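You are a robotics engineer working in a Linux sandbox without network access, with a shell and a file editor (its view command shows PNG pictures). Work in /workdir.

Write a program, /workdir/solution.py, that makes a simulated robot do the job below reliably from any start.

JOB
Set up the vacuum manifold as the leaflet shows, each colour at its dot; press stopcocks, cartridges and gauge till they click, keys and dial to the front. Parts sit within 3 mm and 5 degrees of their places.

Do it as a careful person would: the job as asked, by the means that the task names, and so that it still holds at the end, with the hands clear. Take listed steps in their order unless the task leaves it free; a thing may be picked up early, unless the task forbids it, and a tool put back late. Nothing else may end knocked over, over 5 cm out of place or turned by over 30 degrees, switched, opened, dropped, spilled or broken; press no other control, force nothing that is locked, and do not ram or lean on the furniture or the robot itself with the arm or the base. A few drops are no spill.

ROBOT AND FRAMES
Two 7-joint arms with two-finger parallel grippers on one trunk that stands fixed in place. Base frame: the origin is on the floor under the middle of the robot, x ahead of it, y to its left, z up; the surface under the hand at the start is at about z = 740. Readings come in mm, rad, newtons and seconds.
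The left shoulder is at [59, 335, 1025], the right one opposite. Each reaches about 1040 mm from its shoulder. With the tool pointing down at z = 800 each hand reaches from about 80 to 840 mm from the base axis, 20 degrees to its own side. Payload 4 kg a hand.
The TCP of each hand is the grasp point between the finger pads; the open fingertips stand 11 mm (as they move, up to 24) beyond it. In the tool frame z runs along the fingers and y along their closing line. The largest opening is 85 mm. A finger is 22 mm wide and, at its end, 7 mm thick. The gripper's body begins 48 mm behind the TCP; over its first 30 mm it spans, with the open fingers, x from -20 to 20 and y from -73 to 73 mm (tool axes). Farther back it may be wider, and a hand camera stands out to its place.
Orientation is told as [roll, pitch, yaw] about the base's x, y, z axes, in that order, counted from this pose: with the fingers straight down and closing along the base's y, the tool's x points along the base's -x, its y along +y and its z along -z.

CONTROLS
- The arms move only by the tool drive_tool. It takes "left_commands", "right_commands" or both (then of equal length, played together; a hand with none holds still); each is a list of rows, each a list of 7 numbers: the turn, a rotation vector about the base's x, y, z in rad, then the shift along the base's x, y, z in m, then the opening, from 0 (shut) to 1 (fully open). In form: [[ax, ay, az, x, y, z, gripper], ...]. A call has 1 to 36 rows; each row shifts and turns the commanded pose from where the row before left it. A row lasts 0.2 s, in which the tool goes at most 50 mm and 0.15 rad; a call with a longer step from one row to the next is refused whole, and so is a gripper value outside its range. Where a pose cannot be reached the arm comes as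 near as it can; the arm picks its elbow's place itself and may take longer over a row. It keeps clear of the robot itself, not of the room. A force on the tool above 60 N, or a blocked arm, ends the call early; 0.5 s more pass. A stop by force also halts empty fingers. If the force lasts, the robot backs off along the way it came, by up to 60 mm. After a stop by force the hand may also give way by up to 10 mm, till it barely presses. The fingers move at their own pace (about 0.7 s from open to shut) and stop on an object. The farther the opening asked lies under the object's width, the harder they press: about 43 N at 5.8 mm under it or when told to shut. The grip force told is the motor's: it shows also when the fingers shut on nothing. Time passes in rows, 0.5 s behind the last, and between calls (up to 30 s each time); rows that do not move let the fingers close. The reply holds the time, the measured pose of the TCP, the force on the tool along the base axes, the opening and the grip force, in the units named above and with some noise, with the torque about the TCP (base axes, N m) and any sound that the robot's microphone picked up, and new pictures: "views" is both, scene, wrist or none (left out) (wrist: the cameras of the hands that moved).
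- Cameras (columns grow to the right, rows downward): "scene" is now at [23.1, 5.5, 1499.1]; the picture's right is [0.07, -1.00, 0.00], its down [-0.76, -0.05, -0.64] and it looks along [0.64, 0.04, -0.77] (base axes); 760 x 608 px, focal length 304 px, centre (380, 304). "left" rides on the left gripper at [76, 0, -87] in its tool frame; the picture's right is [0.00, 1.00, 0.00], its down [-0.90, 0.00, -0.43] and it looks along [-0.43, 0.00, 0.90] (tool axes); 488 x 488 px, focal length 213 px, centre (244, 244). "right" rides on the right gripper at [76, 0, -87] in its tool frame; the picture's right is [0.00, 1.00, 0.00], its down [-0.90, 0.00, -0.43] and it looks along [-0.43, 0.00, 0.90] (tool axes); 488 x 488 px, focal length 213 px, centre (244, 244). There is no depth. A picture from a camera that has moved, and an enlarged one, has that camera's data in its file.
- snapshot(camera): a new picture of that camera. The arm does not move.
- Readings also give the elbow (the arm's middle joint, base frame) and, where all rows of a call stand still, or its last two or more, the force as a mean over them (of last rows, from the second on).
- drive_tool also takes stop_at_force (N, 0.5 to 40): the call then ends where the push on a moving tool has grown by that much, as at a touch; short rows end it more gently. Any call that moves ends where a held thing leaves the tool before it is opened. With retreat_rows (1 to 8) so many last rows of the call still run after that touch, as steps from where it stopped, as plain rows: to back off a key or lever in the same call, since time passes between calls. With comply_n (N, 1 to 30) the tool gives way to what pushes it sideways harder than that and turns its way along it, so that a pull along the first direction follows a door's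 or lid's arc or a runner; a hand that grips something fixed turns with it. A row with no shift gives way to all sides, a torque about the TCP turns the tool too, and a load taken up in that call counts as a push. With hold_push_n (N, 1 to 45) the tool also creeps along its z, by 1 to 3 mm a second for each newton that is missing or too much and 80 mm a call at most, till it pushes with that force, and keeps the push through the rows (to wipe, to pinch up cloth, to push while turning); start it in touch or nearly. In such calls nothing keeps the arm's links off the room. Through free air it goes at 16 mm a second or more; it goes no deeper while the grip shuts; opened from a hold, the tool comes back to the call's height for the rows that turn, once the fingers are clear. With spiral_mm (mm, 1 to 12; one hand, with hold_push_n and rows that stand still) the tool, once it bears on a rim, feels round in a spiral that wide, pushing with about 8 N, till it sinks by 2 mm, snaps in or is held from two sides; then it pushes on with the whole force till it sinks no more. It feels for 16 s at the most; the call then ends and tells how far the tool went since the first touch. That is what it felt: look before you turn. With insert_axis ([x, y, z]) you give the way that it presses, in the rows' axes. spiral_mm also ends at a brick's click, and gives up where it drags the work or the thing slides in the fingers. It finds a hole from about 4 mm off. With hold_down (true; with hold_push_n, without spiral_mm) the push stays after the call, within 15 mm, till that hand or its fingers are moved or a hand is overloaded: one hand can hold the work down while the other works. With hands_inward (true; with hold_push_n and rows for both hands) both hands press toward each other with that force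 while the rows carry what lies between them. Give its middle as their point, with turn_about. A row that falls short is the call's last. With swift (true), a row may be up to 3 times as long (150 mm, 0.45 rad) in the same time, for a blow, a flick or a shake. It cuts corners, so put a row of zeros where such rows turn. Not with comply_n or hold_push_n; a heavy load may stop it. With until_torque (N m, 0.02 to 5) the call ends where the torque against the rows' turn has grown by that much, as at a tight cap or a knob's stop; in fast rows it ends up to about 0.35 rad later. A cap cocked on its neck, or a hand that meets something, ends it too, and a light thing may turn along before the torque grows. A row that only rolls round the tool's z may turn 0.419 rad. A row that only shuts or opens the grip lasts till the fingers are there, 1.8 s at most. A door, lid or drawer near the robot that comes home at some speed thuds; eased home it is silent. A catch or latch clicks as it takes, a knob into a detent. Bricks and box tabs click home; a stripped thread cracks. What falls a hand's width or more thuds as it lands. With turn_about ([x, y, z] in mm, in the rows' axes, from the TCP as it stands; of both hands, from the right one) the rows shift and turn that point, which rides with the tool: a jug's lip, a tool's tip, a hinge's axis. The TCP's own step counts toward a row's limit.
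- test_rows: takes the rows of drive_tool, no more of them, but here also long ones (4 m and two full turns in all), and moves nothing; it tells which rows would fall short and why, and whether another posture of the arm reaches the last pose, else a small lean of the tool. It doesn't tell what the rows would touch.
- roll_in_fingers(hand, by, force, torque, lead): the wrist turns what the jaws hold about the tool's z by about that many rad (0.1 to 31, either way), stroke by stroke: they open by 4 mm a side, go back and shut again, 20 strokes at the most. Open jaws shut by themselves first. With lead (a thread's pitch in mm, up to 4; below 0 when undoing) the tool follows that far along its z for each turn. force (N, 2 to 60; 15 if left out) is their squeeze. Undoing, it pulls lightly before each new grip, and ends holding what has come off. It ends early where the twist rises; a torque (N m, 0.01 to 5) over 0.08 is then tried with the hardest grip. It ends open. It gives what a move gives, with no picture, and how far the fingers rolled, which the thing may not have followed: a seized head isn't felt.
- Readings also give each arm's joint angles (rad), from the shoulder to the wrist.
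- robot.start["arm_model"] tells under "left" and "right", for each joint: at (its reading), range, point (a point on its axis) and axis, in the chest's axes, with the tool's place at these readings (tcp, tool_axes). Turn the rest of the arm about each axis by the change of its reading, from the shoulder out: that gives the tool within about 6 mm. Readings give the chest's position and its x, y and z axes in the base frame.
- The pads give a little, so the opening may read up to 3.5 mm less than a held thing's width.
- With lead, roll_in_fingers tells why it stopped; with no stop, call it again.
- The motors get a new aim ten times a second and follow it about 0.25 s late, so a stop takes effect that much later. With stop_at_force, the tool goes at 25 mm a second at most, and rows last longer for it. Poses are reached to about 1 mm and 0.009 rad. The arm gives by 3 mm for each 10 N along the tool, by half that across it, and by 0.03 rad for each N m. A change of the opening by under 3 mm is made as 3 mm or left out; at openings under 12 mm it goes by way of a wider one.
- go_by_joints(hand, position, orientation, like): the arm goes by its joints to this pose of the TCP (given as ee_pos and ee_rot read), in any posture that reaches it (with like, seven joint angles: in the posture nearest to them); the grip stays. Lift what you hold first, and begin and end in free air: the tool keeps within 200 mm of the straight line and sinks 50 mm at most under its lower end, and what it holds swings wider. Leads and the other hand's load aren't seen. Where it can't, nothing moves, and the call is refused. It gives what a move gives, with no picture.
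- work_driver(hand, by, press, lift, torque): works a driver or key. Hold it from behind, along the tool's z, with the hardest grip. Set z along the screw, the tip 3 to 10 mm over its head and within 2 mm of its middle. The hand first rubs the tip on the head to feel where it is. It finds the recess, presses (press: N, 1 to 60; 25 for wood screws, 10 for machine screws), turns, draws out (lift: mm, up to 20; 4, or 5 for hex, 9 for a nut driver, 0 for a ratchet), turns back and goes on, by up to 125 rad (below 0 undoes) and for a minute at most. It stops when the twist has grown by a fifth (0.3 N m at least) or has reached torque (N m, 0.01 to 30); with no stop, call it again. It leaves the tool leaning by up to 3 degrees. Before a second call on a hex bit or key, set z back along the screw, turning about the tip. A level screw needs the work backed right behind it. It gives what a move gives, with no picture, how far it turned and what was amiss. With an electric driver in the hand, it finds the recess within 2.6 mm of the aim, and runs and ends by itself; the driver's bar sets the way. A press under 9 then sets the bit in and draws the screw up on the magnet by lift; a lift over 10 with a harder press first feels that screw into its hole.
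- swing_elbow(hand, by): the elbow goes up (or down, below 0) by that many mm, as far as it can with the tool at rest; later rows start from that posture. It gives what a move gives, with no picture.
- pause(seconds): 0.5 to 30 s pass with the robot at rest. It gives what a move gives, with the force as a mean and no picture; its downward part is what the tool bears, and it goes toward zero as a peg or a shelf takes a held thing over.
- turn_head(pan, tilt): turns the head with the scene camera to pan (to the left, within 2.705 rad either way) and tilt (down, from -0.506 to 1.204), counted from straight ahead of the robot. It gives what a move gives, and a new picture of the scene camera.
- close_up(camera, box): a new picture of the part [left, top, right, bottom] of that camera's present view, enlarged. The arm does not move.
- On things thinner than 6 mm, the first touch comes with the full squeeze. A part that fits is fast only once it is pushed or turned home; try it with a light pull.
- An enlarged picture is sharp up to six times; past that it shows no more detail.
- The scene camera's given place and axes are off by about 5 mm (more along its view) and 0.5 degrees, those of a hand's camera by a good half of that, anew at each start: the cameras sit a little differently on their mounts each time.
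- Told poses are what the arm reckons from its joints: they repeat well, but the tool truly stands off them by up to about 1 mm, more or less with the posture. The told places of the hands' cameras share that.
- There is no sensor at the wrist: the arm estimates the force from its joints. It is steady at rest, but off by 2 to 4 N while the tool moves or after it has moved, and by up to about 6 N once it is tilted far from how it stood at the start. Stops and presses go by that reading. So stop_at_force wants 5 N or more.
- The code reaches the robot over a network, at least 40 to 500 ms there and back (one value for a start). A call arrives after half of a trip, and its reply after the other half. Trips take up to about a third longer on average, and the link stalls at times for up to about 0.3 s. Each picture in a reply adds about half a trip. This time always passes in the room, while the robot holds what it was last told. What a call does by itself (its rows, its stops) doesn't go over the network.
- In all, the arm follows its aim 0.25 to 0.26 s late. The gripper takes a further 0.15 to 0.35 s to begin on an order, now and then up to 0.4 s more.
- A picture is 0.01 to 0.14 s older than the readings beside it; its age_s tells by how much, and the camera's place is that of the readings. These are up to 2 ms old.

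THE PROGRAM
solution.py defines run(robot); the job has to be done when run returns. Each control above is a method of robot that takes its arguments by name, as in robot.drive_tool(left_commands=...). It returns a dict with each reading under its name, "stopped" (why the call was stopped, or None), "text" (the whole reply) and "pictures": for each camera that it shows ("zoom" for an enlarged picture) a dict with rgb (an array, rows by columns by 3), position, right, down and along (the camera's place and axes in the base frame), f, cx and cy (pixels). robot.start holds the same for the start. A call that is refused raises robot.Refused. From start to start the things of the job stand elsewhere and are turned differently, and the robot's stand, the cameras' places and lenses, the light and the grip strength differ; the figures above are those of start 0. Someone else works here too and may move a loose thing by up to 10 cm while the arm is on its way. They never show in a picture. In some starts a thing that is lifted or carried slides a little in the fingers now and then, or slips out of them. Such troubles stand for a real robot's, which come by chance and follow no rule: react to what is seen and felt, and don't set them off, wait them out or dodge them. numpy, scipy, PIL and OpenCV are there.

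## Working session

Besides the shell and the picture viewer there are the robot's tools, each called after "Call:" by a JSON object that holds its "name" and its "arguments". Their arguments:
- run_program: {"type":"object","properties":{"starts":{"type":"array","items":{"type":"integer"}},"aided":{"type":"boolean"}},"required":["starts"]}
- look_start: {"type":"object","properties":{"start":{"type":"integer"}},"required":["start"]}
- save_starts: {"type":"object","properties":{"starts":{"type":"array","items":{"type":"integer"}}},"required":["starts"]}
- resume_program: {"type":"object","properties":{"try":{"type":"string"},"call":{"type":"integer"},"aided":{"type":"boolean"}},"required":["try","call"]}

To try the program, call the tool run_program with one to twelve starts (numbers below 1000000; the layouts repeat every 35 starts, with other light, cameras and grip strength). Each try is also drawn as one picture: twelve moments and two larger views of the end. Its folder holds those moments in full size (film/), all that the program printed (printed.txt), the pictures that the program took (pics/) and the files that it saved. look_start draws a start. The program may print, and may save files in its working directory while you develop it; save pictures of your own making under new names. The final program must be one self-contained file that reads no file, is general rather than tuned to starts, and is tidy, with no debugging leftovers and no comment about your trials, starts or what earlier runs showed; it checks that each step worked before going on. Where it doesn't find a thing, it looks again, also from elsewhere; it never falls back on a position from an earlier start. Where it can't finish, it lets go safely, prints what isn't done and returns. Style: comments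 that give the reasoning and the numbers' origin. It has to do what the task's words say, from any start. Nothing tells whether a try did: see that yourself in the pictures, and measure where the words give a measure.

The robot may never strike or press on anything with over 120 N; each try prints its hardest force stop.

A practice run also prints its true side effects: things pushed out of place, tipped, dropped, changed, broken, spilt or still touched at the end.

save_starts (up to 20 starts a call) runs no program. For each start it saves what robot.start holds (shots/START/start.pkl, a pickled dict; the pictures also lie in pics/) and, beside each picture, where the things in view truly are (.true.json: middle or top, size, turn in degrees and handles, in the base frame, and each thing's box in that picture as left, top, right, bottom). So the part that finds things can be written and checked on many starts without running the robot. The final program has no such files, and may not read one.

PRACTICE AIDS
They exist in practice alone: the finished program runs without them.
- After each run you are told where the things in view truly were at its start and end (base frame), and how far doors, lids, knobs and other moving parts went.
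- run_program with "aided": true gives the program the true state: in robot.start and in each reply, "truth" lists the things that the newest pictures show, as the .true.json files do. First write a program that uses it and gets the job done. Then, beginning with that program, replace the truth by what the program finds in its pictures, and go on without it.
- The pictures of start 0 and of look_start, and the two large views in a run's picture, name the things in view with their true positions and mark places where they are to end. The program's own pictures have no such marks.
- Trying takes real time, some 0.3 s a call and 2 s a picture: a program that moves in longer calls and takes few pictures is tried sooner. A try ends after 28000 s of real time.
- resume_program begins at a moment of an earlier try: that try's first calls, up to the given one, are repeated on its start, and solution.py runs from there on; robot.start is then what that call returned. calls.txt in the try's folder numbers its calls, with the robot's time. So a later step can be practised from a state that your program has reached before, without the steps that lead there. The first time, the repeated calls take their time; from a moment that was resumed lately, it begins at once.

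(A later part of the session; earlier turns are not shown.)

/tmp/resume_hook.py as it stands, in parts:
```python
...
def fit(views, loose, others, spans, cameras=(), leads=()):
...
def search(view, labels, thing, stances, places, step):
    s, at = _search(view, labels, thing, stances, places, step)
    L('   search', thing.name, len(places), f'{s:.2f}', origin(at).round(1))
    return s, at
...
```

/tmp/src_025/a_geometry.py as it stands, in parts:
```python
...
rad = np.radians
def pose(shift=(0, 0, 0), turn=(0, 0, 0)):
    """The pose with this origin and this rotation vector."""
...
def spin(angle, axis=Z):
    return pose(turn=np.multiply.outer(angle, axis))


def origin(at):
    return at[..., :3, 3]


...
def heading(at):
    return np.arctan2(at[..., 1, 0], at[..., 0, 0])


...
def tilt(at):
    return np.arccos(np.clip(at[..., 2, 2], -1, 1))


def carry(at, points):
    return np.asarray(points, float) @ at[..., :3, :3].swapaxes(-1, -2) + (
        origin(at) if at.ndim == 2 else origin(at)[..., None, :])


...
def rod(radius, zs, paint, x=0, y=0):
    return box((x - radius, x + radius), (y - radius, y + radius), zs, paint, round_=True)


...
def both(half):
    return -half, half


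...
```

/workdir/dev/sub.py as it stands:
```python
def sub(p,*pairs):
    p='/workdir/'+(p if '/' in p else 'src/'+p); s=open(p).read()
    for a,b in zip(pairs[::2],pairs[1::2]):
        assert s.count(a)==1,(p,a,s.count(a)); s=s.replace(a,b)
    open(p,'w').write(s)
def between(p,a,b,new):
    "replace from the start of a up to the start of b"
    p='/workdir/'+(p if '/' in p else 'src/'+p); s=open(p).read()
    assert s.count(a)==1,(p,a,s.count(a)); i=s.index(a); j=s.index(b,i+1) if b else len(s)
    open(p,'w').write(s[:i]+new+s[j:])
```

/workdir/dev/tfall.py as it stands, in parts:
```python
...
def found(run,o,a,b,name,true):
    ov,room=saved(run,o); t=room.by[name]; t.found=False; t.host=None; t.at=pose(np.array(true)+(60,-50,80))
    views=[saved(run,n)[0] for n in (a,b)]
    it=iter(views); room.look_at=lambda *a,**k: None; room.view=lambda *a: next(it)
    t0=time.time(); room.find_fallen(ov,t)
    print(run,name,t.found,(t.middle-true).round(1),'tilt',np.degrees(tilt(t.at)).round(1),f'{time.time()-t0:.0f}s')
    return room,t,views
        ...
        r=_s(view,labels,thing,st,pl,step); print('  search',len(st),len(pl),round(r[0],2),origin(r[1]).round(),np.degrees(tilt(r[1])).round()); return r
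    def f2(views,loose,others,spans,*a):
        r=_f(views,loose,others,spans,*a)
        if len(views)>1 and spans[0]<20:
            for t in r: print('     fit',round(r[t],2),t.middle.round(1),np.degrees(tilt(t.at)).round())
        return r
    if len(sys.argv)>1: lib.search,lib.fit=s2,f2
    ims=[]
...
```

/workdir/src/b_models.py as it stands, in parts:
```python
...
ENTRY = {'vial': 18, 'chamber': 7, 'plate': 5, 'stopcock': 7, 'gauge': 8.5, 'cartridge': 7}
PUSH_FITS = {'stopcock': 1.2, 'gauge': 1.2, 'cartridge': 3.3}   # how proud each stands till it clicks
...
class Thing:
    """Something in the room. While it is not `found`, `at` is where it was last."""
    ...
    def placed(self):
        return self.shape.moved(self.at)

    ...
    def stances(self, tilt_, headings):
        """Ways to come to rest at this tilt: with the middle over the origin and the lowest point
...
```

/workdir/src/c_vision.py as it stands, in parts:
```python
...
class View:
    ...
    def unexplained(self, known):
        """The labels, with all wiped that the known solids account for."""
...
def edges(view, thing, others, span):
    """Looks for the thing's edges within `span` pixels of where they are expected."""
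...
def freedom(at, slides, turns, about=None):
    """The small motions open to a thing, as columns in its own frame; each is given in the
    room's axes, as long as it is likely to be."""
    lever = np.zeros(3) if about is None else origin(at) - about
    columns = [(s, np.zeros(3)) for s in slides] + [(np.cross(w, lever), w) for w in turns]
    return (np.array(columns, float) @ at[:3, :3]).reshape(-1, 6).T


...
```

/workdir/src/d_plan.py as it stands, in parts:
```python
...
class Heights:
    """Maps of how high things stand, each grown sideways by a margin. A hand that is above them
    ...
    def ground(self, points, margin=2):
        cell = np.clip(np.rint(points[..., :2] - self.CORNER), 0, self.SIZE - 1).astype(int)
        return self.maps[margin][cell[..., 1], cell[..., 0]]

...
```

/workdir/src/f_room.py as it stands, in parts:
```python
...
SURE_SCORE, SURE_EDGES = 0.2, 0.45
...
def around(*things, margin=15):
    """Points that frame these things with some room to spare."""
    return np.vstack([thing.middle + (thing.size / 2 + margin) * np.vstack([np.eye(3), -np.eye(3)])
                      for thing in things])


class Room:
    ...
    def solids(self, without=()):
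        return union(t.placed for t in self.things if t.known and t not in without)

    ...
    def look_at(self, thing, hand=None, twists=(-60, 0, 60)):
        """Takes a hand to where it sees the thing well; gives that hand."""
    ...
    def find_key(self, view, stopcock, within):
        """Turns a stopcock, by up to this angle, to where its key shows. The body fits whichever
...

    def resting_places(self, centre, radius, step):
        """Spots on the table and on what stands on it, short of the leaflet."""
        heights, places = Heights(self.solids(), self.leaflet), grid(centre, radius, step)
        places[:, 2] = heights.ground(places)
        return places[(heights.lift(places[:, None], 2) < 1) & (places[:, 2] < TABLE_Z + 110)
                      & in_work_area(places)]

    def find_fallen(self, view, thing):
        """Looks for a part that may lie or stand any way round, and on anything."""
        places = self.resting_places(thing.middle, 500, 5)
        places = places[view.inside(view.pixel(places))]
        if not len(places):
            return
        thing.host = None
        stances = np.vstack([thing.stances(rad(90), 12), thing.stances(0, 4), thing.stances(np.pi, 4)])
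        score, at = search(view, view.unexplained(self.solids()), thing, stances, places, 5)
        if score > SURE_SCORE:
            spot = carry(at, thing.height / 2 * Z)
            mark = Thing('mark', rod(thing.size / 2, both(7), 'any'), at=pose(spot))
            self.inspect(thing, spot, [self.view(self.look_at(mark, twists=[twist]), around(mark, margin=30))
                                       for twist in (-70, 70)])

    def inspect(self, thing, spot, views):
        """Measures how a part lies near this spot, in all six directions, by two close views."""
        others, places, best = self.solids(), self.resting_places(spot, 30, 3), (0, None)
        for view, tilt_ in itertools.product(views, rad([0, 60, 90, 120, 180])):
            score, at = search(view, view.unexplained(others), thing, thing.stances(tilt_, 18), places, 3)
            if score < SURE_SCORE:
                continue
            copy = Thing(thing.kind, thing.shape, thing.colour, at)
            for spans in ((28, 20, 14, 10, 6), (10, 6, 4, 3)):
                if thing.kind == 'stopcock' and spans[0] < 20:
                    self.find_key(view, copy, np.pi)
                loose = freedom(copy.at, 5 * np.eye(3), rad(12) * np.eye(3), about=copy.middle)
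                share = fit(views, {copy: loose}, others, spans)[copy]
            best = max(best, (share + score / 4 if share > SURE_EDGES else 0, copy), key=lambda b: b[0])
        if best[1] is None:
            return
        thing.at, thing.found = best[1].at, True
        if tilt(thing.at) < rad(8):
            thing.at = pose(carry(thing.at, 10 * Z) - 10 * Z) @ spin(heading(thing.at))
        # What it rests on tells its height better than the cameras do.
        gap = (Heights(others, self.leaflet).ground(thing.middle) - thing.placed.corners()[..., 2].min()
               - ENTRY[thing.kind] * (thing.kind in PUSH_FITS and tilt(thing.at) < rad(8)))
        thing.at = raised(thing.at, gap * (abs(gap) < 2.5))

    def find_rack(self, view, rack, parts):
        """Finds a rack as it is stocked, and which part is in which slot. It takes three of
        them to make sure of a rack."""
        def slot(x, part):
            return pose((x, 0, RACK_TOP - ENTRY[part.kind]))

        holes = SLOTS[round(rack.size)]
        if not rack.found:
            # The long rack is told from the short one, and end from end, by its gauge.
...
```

View /tmp/m.png

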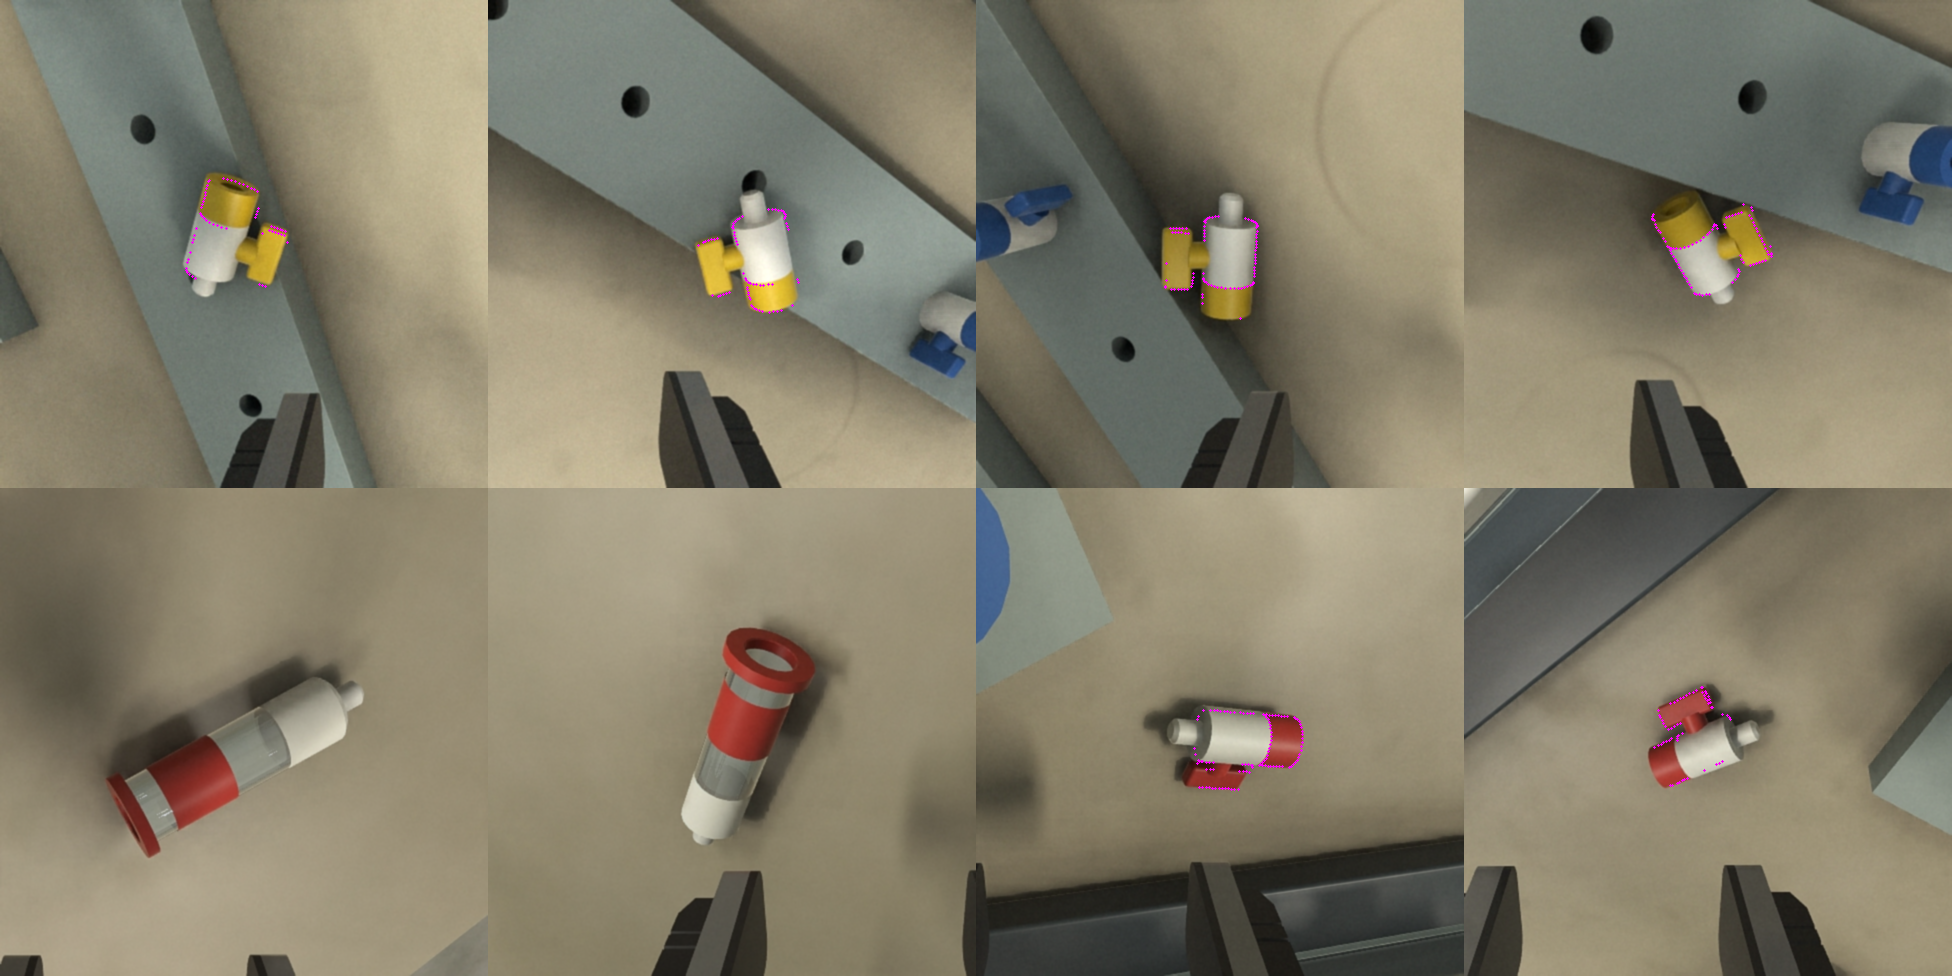

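```bash
cd /workdir; grep -h "mount" runs/022_start0/log.txt runs/022_start2/log.txt runs/023_start9/log.txt runs/023_start8/log.txt runs/025_start8/log.txt; grep -h "close_up 'left\|close_up {'camera': '[lr]" runs/02[7-9]*/log.txt runs/030*/log.txt
```

```text
   mount [3.54 0.03 4.26] [0.17 0.02 0.25]
   mount [-3.02  0.04 -2.98] [-0.29 -0.13  0.16]
   mount [0.94 0.98 2.33] [ 0.12 -0.05  0.29]
   mount [-6.69 -4.36 -5.27] [-0.13  0.64  0.66]
   mount [0.61 0.46 0.55] [-0.42 -0.26  0.1 ]
   mount [0.22 0.09 3.34] [ 0.05 -0.32  0.66]
   mount [ 0.61 -2.01 -7.95] [-0.28 -0.55  0.06]
   mount [-0.81  3.26  3.44] [-0.   -0.04  0.54]
   mount [-2.23 -0.33  1.02] [ 0.3   0.29 -0.16]
   mount [ 5.61  6.73 -2.3 ] [ 0.43 -0.37  0.02]
   mount [-1.69 -2.96 -1.28] [-0.4   0.61 -0.06]
   mount [ 5.02 -2.02 -2.37] [ 0.08 -0.06  0.01]
   mount [ 7.84 -2.98 -5.64] [-0.06 -0.63 -0.75]
   mount [1.53 0.15 3.56] [ 0.24  0.53 -0.47]
   mount [ 2.63 -4.21 -3.72] [-0.23  0.45 -0.57]
314 close_up {'camera': 'left', 'box': [109, 134, 271, 296]}
317 close_up {'camera': 'left', 'box': [223, 141, 385, 303]}
320 close_up {'camera': 'left', 'box': [106, 134, 268, 296]}
323 close_up {'camera': 'left', 'box': [221, 138, 383, 300]}
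637 close_up {'camera': 'left', 'box': [198, 109, 360, 271]}
641 close_up {'camera': 'left', 'box': [121, 137, 283, 299]}
282 close_up {'camera': 'left', 'box': [203, 144, 365, 306]}
285 close_up {'camera': 'left', 'box': [188, 143, 350, 305]}
```

```bash
cd /workdir; cat > /tmp/e.py <<'EOF'
exec(open('/workdir/dev/sub.py').read())
between('f_room.py','    def inspect(self','        if tilt(thing.at) < rad(8):','''    def inspect(self, thing, spot, views):
        """Measures how a part lies near this spot, in all six directions, by two close views."""
        others, places, best = self.solids(), self.resting_places(spot, 30, 3), SURE_EDGES
        part = Thing(thing.kind, thing.shape, thing.colour)

        def adjust(views, slide, turn, spans, leads=()):
            loose = freedom(part.at, slide * np.eye(3), rad(turn) * np.eye(3), about=part.middle)
            return fit(views, {part: loose}, others, spans, leads=leads)[part]

        for view, tilt_ in itertools.product(views, rad([0, 60, 90, 120, 180])):
            score, part.at = search(view, view.unexplained(others), part, part.stances(tilt_, 18), places, 3)
            if score < SURE_SCORE:
                continue
            adjust([view], 5, 12, (20, 14, 10))
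            adjust(views, 5, 12, (28, 20, 14))
            # The views disagree by a millimetre or so. Each is matched by itself, and the pose is
            # the one that suits both matches best.
            shares, leads = [], []
            for close in views:
                adjust([close], 2, 4, (14, 10, 6))
                if part.kind == 'stopcock':
                    self.find_key(close, part, np.pi)
                shares.append(adjust([close], 2, 4, (6, 4, 3)))
                leads.append(edges(close, part, others, 3))
            adjust(views, 20, 20, [30], leads)
            if np.mean(shares) > best:
                best, thing.at, thing.found = np.mean(shares), part.at, True
        if not thing.found:
            return
''')
sub('dev/tfall.py','if len(views)>1 and spans[0]<20:','if spans in ([30],(6,4,3)):')
EOF
python3 /tmp/e.py; python3 dev/tfall.py v | awk '/fit/{printf " |%s", substr($0,9); next} {printf "\n%s",$0}' | sed 's/  */ /g'
```

```text
 search 56 18943 0.62 [ 593. -134. 772.] 90.0
 search 18 349 0.39 [ 576. -155. 748.] 0.0Traceback (most recent call last):
  File "/workdir/dev/tfall.py", line 25, in <module>
    room,t,views=found(*c); ims+=[drawn(v,[t]) for v in views]
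                 ~~~~~^^^^
  File "/workdir/dev/tfall.py", line 9, in found
    t0=time.time(); room.find_fallen(ov,t)
                    ~~~~~~~~~~~~~~~~^^^^^^
  File "/workdir/src/f_room.py", line 255, in find_fallen
    self.inspect(thing, spot, [self.view(self.look_at(mark, twists=[twist]), around(mark, margin=30))
    ~~~~~~~~~~~~^^^^^^^^^^^^^^^^^^^^^^^^^^^^^^^^^^^^^^^^^^^^^^^^^^^^^^^^^^^^^^^^^^^^^^^^^^^^^^^^^^^^^
                               for twist in (-70, 70)])
                               ^^^^^^^^^^^^^^^^^^^^^^^^
  File "/workdir/src/f_room.py", line 271, in inspect
    adjust([view], 5, 12, (20, 14, 10))
    ~~~~~~^^^^^^^^^^^^^^^^^^^^^^^^^^^^^
  File "/workdir/src/f_room.py", line 265, in adjust
    return fit(views, {part: loose}, others, spans, leads=leads)[part]
           ~~~^^^^^^^^^^^^^^^^^^^^^^^^^^^^^^^^^^^^^^^^^^^^^^^^^^
TypeError: f2() got an unexpected keyword argument 'leads'
```

```bash
cd /workdir; sed -i 's/def f2(views,loose,others,spans,\*a):/def f2(views,loose,others,spans,*a,**k):/; s/r=_f(views,loose,others,spans,\*a)/r=_f(views,loose,others,spans,*a,**k)/' dev/tfall.py; python3 dev/tfall.py v | awk '/fit/{printf " |%s", substr($0,9); next} {printf "\n%s",$0}' | sed 's/  */ /g'
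```

```text
 search 56 18943 0.62 [ 593. -134. 772.] 90.0
 search 18 349 0.39 [ 576. -155. 748.] 0.0 | 0.64 [ 588.6 -149.9 749.7] 24.0 | 0.4 [ 587.3 -151.1 750.2] 26.0 | 0.27 [ 587.8 -149.9 750.7] 26.0
 search 72 349 0.64 [ 596. -140. 758.] 60.0 | 0.39 [ 582.9 -147.2 767.1] 74.0 | 0.26 [ 581.5 -146.7 768. ] 64.0 | 0.26 [ 582.4 -147.1 767.2] 70.0
 search 72 349 0.7 [ 602. -138. 762.] 90.0 | 0.92 [ 586.2 -144.1 761.4] 92.0 | 0.8 [ 586. -142.1 760.8] 92.0 | 0.42 [ 586.4 -143.6 759.8] 91.0
 search 72 349 0.64 [ 593. -134. 782.] 120.0 | 0.81 [ 585.2 -143.9 763.2] 93.0 | 0.8 [ 586. -142. 760.9] 92.0 | 0.42 [ 586.4 -143.6 759.8] 91.0
 search 18 349 0.54 [ 587. -144. 787.] 180.0 | 0.32 [ 583.2 -143.1 769.1] 173.0 | 0.3 [ 584.3 -144.2 768.6] 165.0 | 0.18 [ 583.9 -143.4 768.7] 167.0
 search 18 349 0.45 [ 586. -158. 748.] 0.0 | 0.33 [ 580.7 -151.7 760.7] 25.0 | 0.21 [ 581.2 -151.4 760.8] 25.0 | 0.22 [ 581.2 -152. 760.4] 22.0
 search 72 349 0.66 [ 601. -142. 758.] 60.0 | 0.92 [ 586.3 -144.1 761.3] 92.0 | 0.8 [ 586. -142.1 760.8] 92.0 | 0.42 [ 586.4 -143.6 759.8] 91.0
 search 72 349 0.71 [ 601. -136. 762.] 90.0 | 0.92 [ 586.2 -144.1 761.4] 92.0 | 0.81 [ 586. -142.1 760.8] 92.0 | 0.42 [ 586.4 -143.6 759.8] 91.0
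 search 72 349 0.74 [ 601. -152. 777.] 120.0 | 0.23 [ 587.7 -143.4 773.9] 110.0 | 0.38 [ 586.7 -140.7 777.2] 113.0 | 0.17 [ 586.9 -143. 774.1] 111.0
 search 18 349 0.54 [ 587. -140. 787.] 180.0 | 0.27 [ 585. -140.1 768.2] 126.0 | 0.35 [ 584. -137.6 770.2] 128.0 | 0.22 [ 584.2 -139.3 768.6] 127.0
027 yellow stopcock True [ 0.4 -1.6 0.5] tilt 91.5 9s
 search 56 17407 0.74 [ 600. -200. 747.] 90.0
 search 18 349 0.49 [ 617. -196. 733.] 0.0 | 0.32 [ 608.3 -189.4 759.4] 21.0 | 0.17 [ 609.5 -188.5 760.4] 20.0 | 0.21 [ 609.1 -189.4 758.6] 20.0
 search 72 349 0.6 [ 610. -204. 742.] 60.0 | 0.85 [ 614.2 -194.2 750.9] 90.0 | 0.77 [ 613.9 -195.5 747.4] 93.0 | 0.73 [ 614.4 -194. 750.3] 91.0
 search 72 349 0.66 [ 603. -206. 747.] 90.0 | 0.85 [ 614.1 -194.2 751.1] 90.0 | 0.75 [ 614.1 -194.9 748.4] 92.0 | 0.73 [ 614.4 -193.9 750.3] 91.0
 search 72 349 0.55 [ 600. -204. 762.] 120.0 | 0.85 [ 614.2 -194.2 751.1] 90.0 | 0.75 [ 614.1 -194.9 748.4] 92.0 | 0.73 [ 614.4 -193.9 750.3] 91.0
 search 18 349 0.36 [ 608. -193. 772.] 180.0 | 0.54 [ 611.1 -195.3 752.8] 156.0 | 0.38 [ 612.3 -195.8 750.1] 155.0 | 0.37 [ 612.4 -195.2 750.7] 156.0
 search 18 349 0.32 [ 620. -193. 733.] 0.0 | 0.29 [ 613.8 -187.8 752.7] 28.0 | 0.25 [ 613. -186.3 754.1] 27.0 | 0.17 [ 613.2 -187.7 753.1] 28.0
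 search 72 349 0.61 [ 602. -198. 742.] 60.0 | 0.85 [ 614.2 -194.2 751. ] 90.0 | 0.75 [ 614.1 -194.9 748.4] 92.0 | 0.73 [ 614.4 -193.9 750.3] 91.0
 search 72 349 0.74 [ 603. -199. 757.] 90.0 | 0.54 [ 615.3 -186.5 747.5] 90.0 | 0.61 [ 614.7 -193.4 750.2] 90.0 | 0.2 [ 613.5 -187.9 756.5] 89.0
 search 72 349 0.7 [ 597. -197. 762.] 120.0 | 0.85 [ 614.2 -194.2 751.1] 90.0 | 0.77 [ 613.9 -195.5 747.4] 93.0 | 0.72 [ 614.4 -194. 750.3] 91.0
 search 18 349 0.58 [ 612. -190. 772.] 180.0 | 0.25 [ 612.9 -184.9 756.2] 154.0 | 0.61 [ 614.9 -189.7 755.3] 156.0 | 0.33 [ 614.5 -189.2 755.4] 154.0
028 yellow stopcock True [1.4 1. 0.1] tilt 91.0 9s
 search 20 16801 0.52 [394. 492. 750.] 90.0
 search 18 349 -0.04 [406. 537. 733.] 0.0
 search 18 349 0.3 [379. 499. 743.] 60.0 | 0.27 [391.7 521.7 755.1] 68.0 | 0.24 [391.9 520.5 754.5] 68.0 | 0.18 [392.4 521.5 756. ] 68.0
 search 18 349 0.72 [384. 493. 750.] 90.0 | 0.73 [388.6 523.9 749. ] 88.0 | 0.79 [390. 521.9 747.5] 87.0 | 0.35 [391.1 524.5 752.4] 85.0
 search 18 349 0.51 [402. 497. 780.] 120.0 | 0.72 [388.5 523.9 749. ] 88.0 | 0.8 [389.9 521.9 747.5] 87.0 | 0.37 [391.1 524.5 752.4] 85.0
 search 18 349 0.11 [393. 546. 802.] 180.0
 search 18 349 0.0 [404. 548. 733.] 0.0
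 search 18 349 0.45 [381. 509. 743.] 60.0 | 0.45 [390.7 525.6 751.8] 77.0 | 0.79 [390. 522. 747.5] 87.0 | 0.37 [391. 524.2 751.5] 84.0
 search 18 349 0.5 [387. 492. 750.] 90.0 | 0.73 [388.5 523.9 749. ] 88.0 | 0.79 [390. 521.9 747.5] 87.0 | 0.36 [391.1 524.5 752.4] 85.0
 search 18 349 0.41 [391. 502. 780.] 120.0 | 0.42 [391.1 523.5 754.1] 102.0 | 0.44 [390.8 522.5 750.7] 95.0 | 0.25 [392. 524. 754.9] 97.0
 search 18 349 0.4 [393. 533. 802.] 180.0 | 0.1 [398.4 533.9 780.7] 172.0 | 0.15 [397.9 533.9 780.5] 172.0 | 0.12 [397.9 533.7 780.1] 172.0
029 red cartridge True [1.1 1.5 3.4] tilt 85.2 3s
 search 56 22074 0.8 [477. 81. 757.] 90.0
 search 18 349 0.41 [464. 93. 733.] 0.0 | 0.29 [470.2 93. 749.3] 14.0 | 0.18 [471.5 93.4 749.3] 13.0 | 0.19 [470.1 93.4 748.6] 14.0
 search 72 349 0.65 [483. 81. 742.] 60.0 | 0.9 [472.1 91.9 748.4] 90.0 | 0.2 [472.3 91.6 748.5] 91.0 | 0.54 [472.3 91.6 748.7] 92.0
 search 72 349 0.84 [484. 84. 747.] 90.0 | 0.9 [472.1 91.9 748.3] 90.0 | 0.2 [472.2 91.5 748.2] 92.0 | 0.54 [472.3 91.6 748.7] 92.0
 search 72 349 0.72 [480. 76. 762.] 120.0 | 0.6 [473.2 88. 754.5] 136.0 | 0.11 [472.9 90.2 755.5] 136.0 | 0.34 [472.2 89.4 752.9] 134.0
 search 18 349 0.26 [451. 98. 772.] 180.0 | 0.16 [456.8 92.7 760.4] 165.0 | 0.11 [456.9 90.2 760.7] 160.0 | 0.12 [458.2 90.8 763.1] 164.0
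 search 18 349 0.38 [455. 94. 733.] 0.0 | 0.27 [460.1 91.3 744.3] 20.0 | 0.21 [459.7 90.8 745.9] 20.0 | 0.19 [460.1 90.9 745.3] 22.0
 search 72 349 0.81 [477. 87. 742.] 60.0 | 0.16 [471. 99.7 749. ] 75.0 | 0.87 [471. 99.9 750. ] 90.0 | 0.38 [470.5 99.8 749.3] 79.0
 search 72 349 0.83 [483. 89. 747.] 90.0 | 0.24 [468.9 92.8 745.4] 84.0 | 0.88 [470.9 99.8 749.9] 90.0 | 0.25 [465.9 98.1 739.4] 87.0
 search 72 349 0.75 [471. 83. 767.] 120.0 | 0.2 [477.4 96.2 765.5] 110.0 | 0.57 [478.3 97.7 768.1] 108.0 | 0.35 [476.9 97. 764.9] 109.0
 search 18 349 0.56 [472. 94. 772.] 180.0 | 0.24 [471.5 98.9 748.8] 165.0 | 0.49 [471.4 98.3 748.2] 156.0 | 0.24 [472.3 98.4 749. ] 160.0
030 red stopcock True [-4.1 3.1 -5.6] tilt 87.0 9s
```

```bash
cd /workdir; cat > /tmp/e.py <<'EOF'
exec(open('/workdir/dev/sub.py').read())
between('f_room.py','        if score > SURE_SCORE:\n            spot = carry','    def find_rack(','''        if score < SURE_SCORE:
            return
        # It is measured from close by; right fits have 0.7 of their edges, wrong ones up to 0.6.
        mark = Thing('mark', rod(thing.size / 2, both(7), 'any'), at=pose(carry(at, thing.height / 2 * Z)))
        best = SURE_EDGES
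        for twists in ((-60, 0, 60), (-100, 100)):
            if best < 0.7:
                close = self.view(self.look_at(mark, twists=twists), around(mark, margin=30))
                for share, at in self.guesses(close, thing, origin(mark.at)):
                    if share > best:
                        best, thing.at, thing.found = share, at, True

    def guesses(self, view, thing, spot):
        """Yields (share of edges found, pose) for a part near this spot, one for each tilt."""
        others, places = self.solids([thing]), self.resting_places(spot, 30, 3, [thing])
        labels, heights = view.unexplained(others), Heights(others, self.leaflet)
        part = Thing(thing.kind, thing.shape, thing.colour)
        for tilt_ in rad([0, 60, 90, 120, 180]):
            score, part.at = search(view, labels, part, part.stances(tilt_, 18), places, 3)
            if score < SURE_SCORE:
                continue
            for spans in ((24, 18, 14), (14, 10, 6), (6, 4, 3)):
                if part.kind == 'stopcock' and spans[0] < 10:
                    self.find_key(view, part, np.pi)
                loose = freedom(part.at, 4 * np.eye(3), rad(10) * np.eye(3), about=part.middle)
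                share = fit([view], {part: loose}, others, spans)[part]
            upright = tilt(part.at) < rad(8)
            if upright:
                part.at = pose(carry(part.at, 10 * Z) - 10 * Z) @ spin(heading(part.at))
            # One view tells the distance to 3 mm or so. The part is moved along the line of sight
            # till it touches what is under it; what is beside it doesn't count.
            skin, sight = part.placed.skin(2), part.middle - origin(view.at)
            under = heights.ground(skin + 4.5 * np.array([X, -X, Y, -Y])[:, None]).min(0)
            gap = (skin[:, 2] - under).min() + ENTRY[part.kind] * (upright and part.kind in PUSH_FITS)
            yield share, pose(-gap * (abs(gap) < 8) * sight / sight[2]) @ part.at

''')
sub('f_room.py','''radius, step):
        """Spots on the table and on what stands on it, short of the leaflet."""
        heights, places = Heights(self.solids(), self.leaflet)''','''radius, step, without=()):
        """Spots on the table and on what stands on it, short of the leaflet."""
        heights, places = Heights(self.solids(without), self.leaflet)''')
sub('dev/tfall.py','''    it=iter(views);''','''    it=iter(views[::-1] if 'r' in sys.argv else views);''','if len(sys.argv)>1:',"if 'v' in sys.argv:")
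EOF
python3 /tmp/e.py; python3 dev/tfall.py; python3 dev/tfall.py r
```

```text
027 yellow stopcock True [ 0.4 -2.1  0.2] tilt 91.8 4s
028 yellow stopcock True [1.1 0.8 1.1] tilt 89.8 4s
029 red cartridge True [-1.1  1.   0.7] tilt 88.3 1s
030 red stopcock True [ 0.9 -1.1  0.3] tilt 89.9 4s
027 yellow stopcock True [-0.   0.4  0.5] tilt 91.8 4s
028 yellow stopcock True [1.  1.6 0.7] tilt 92.6 3s
029 red cartridge True [ 0.5 -0.2 -0.1] tilt 86.8 1s
030 red stopcock True [-1.1  3.9  0.4] tilt 90.3 4s
```

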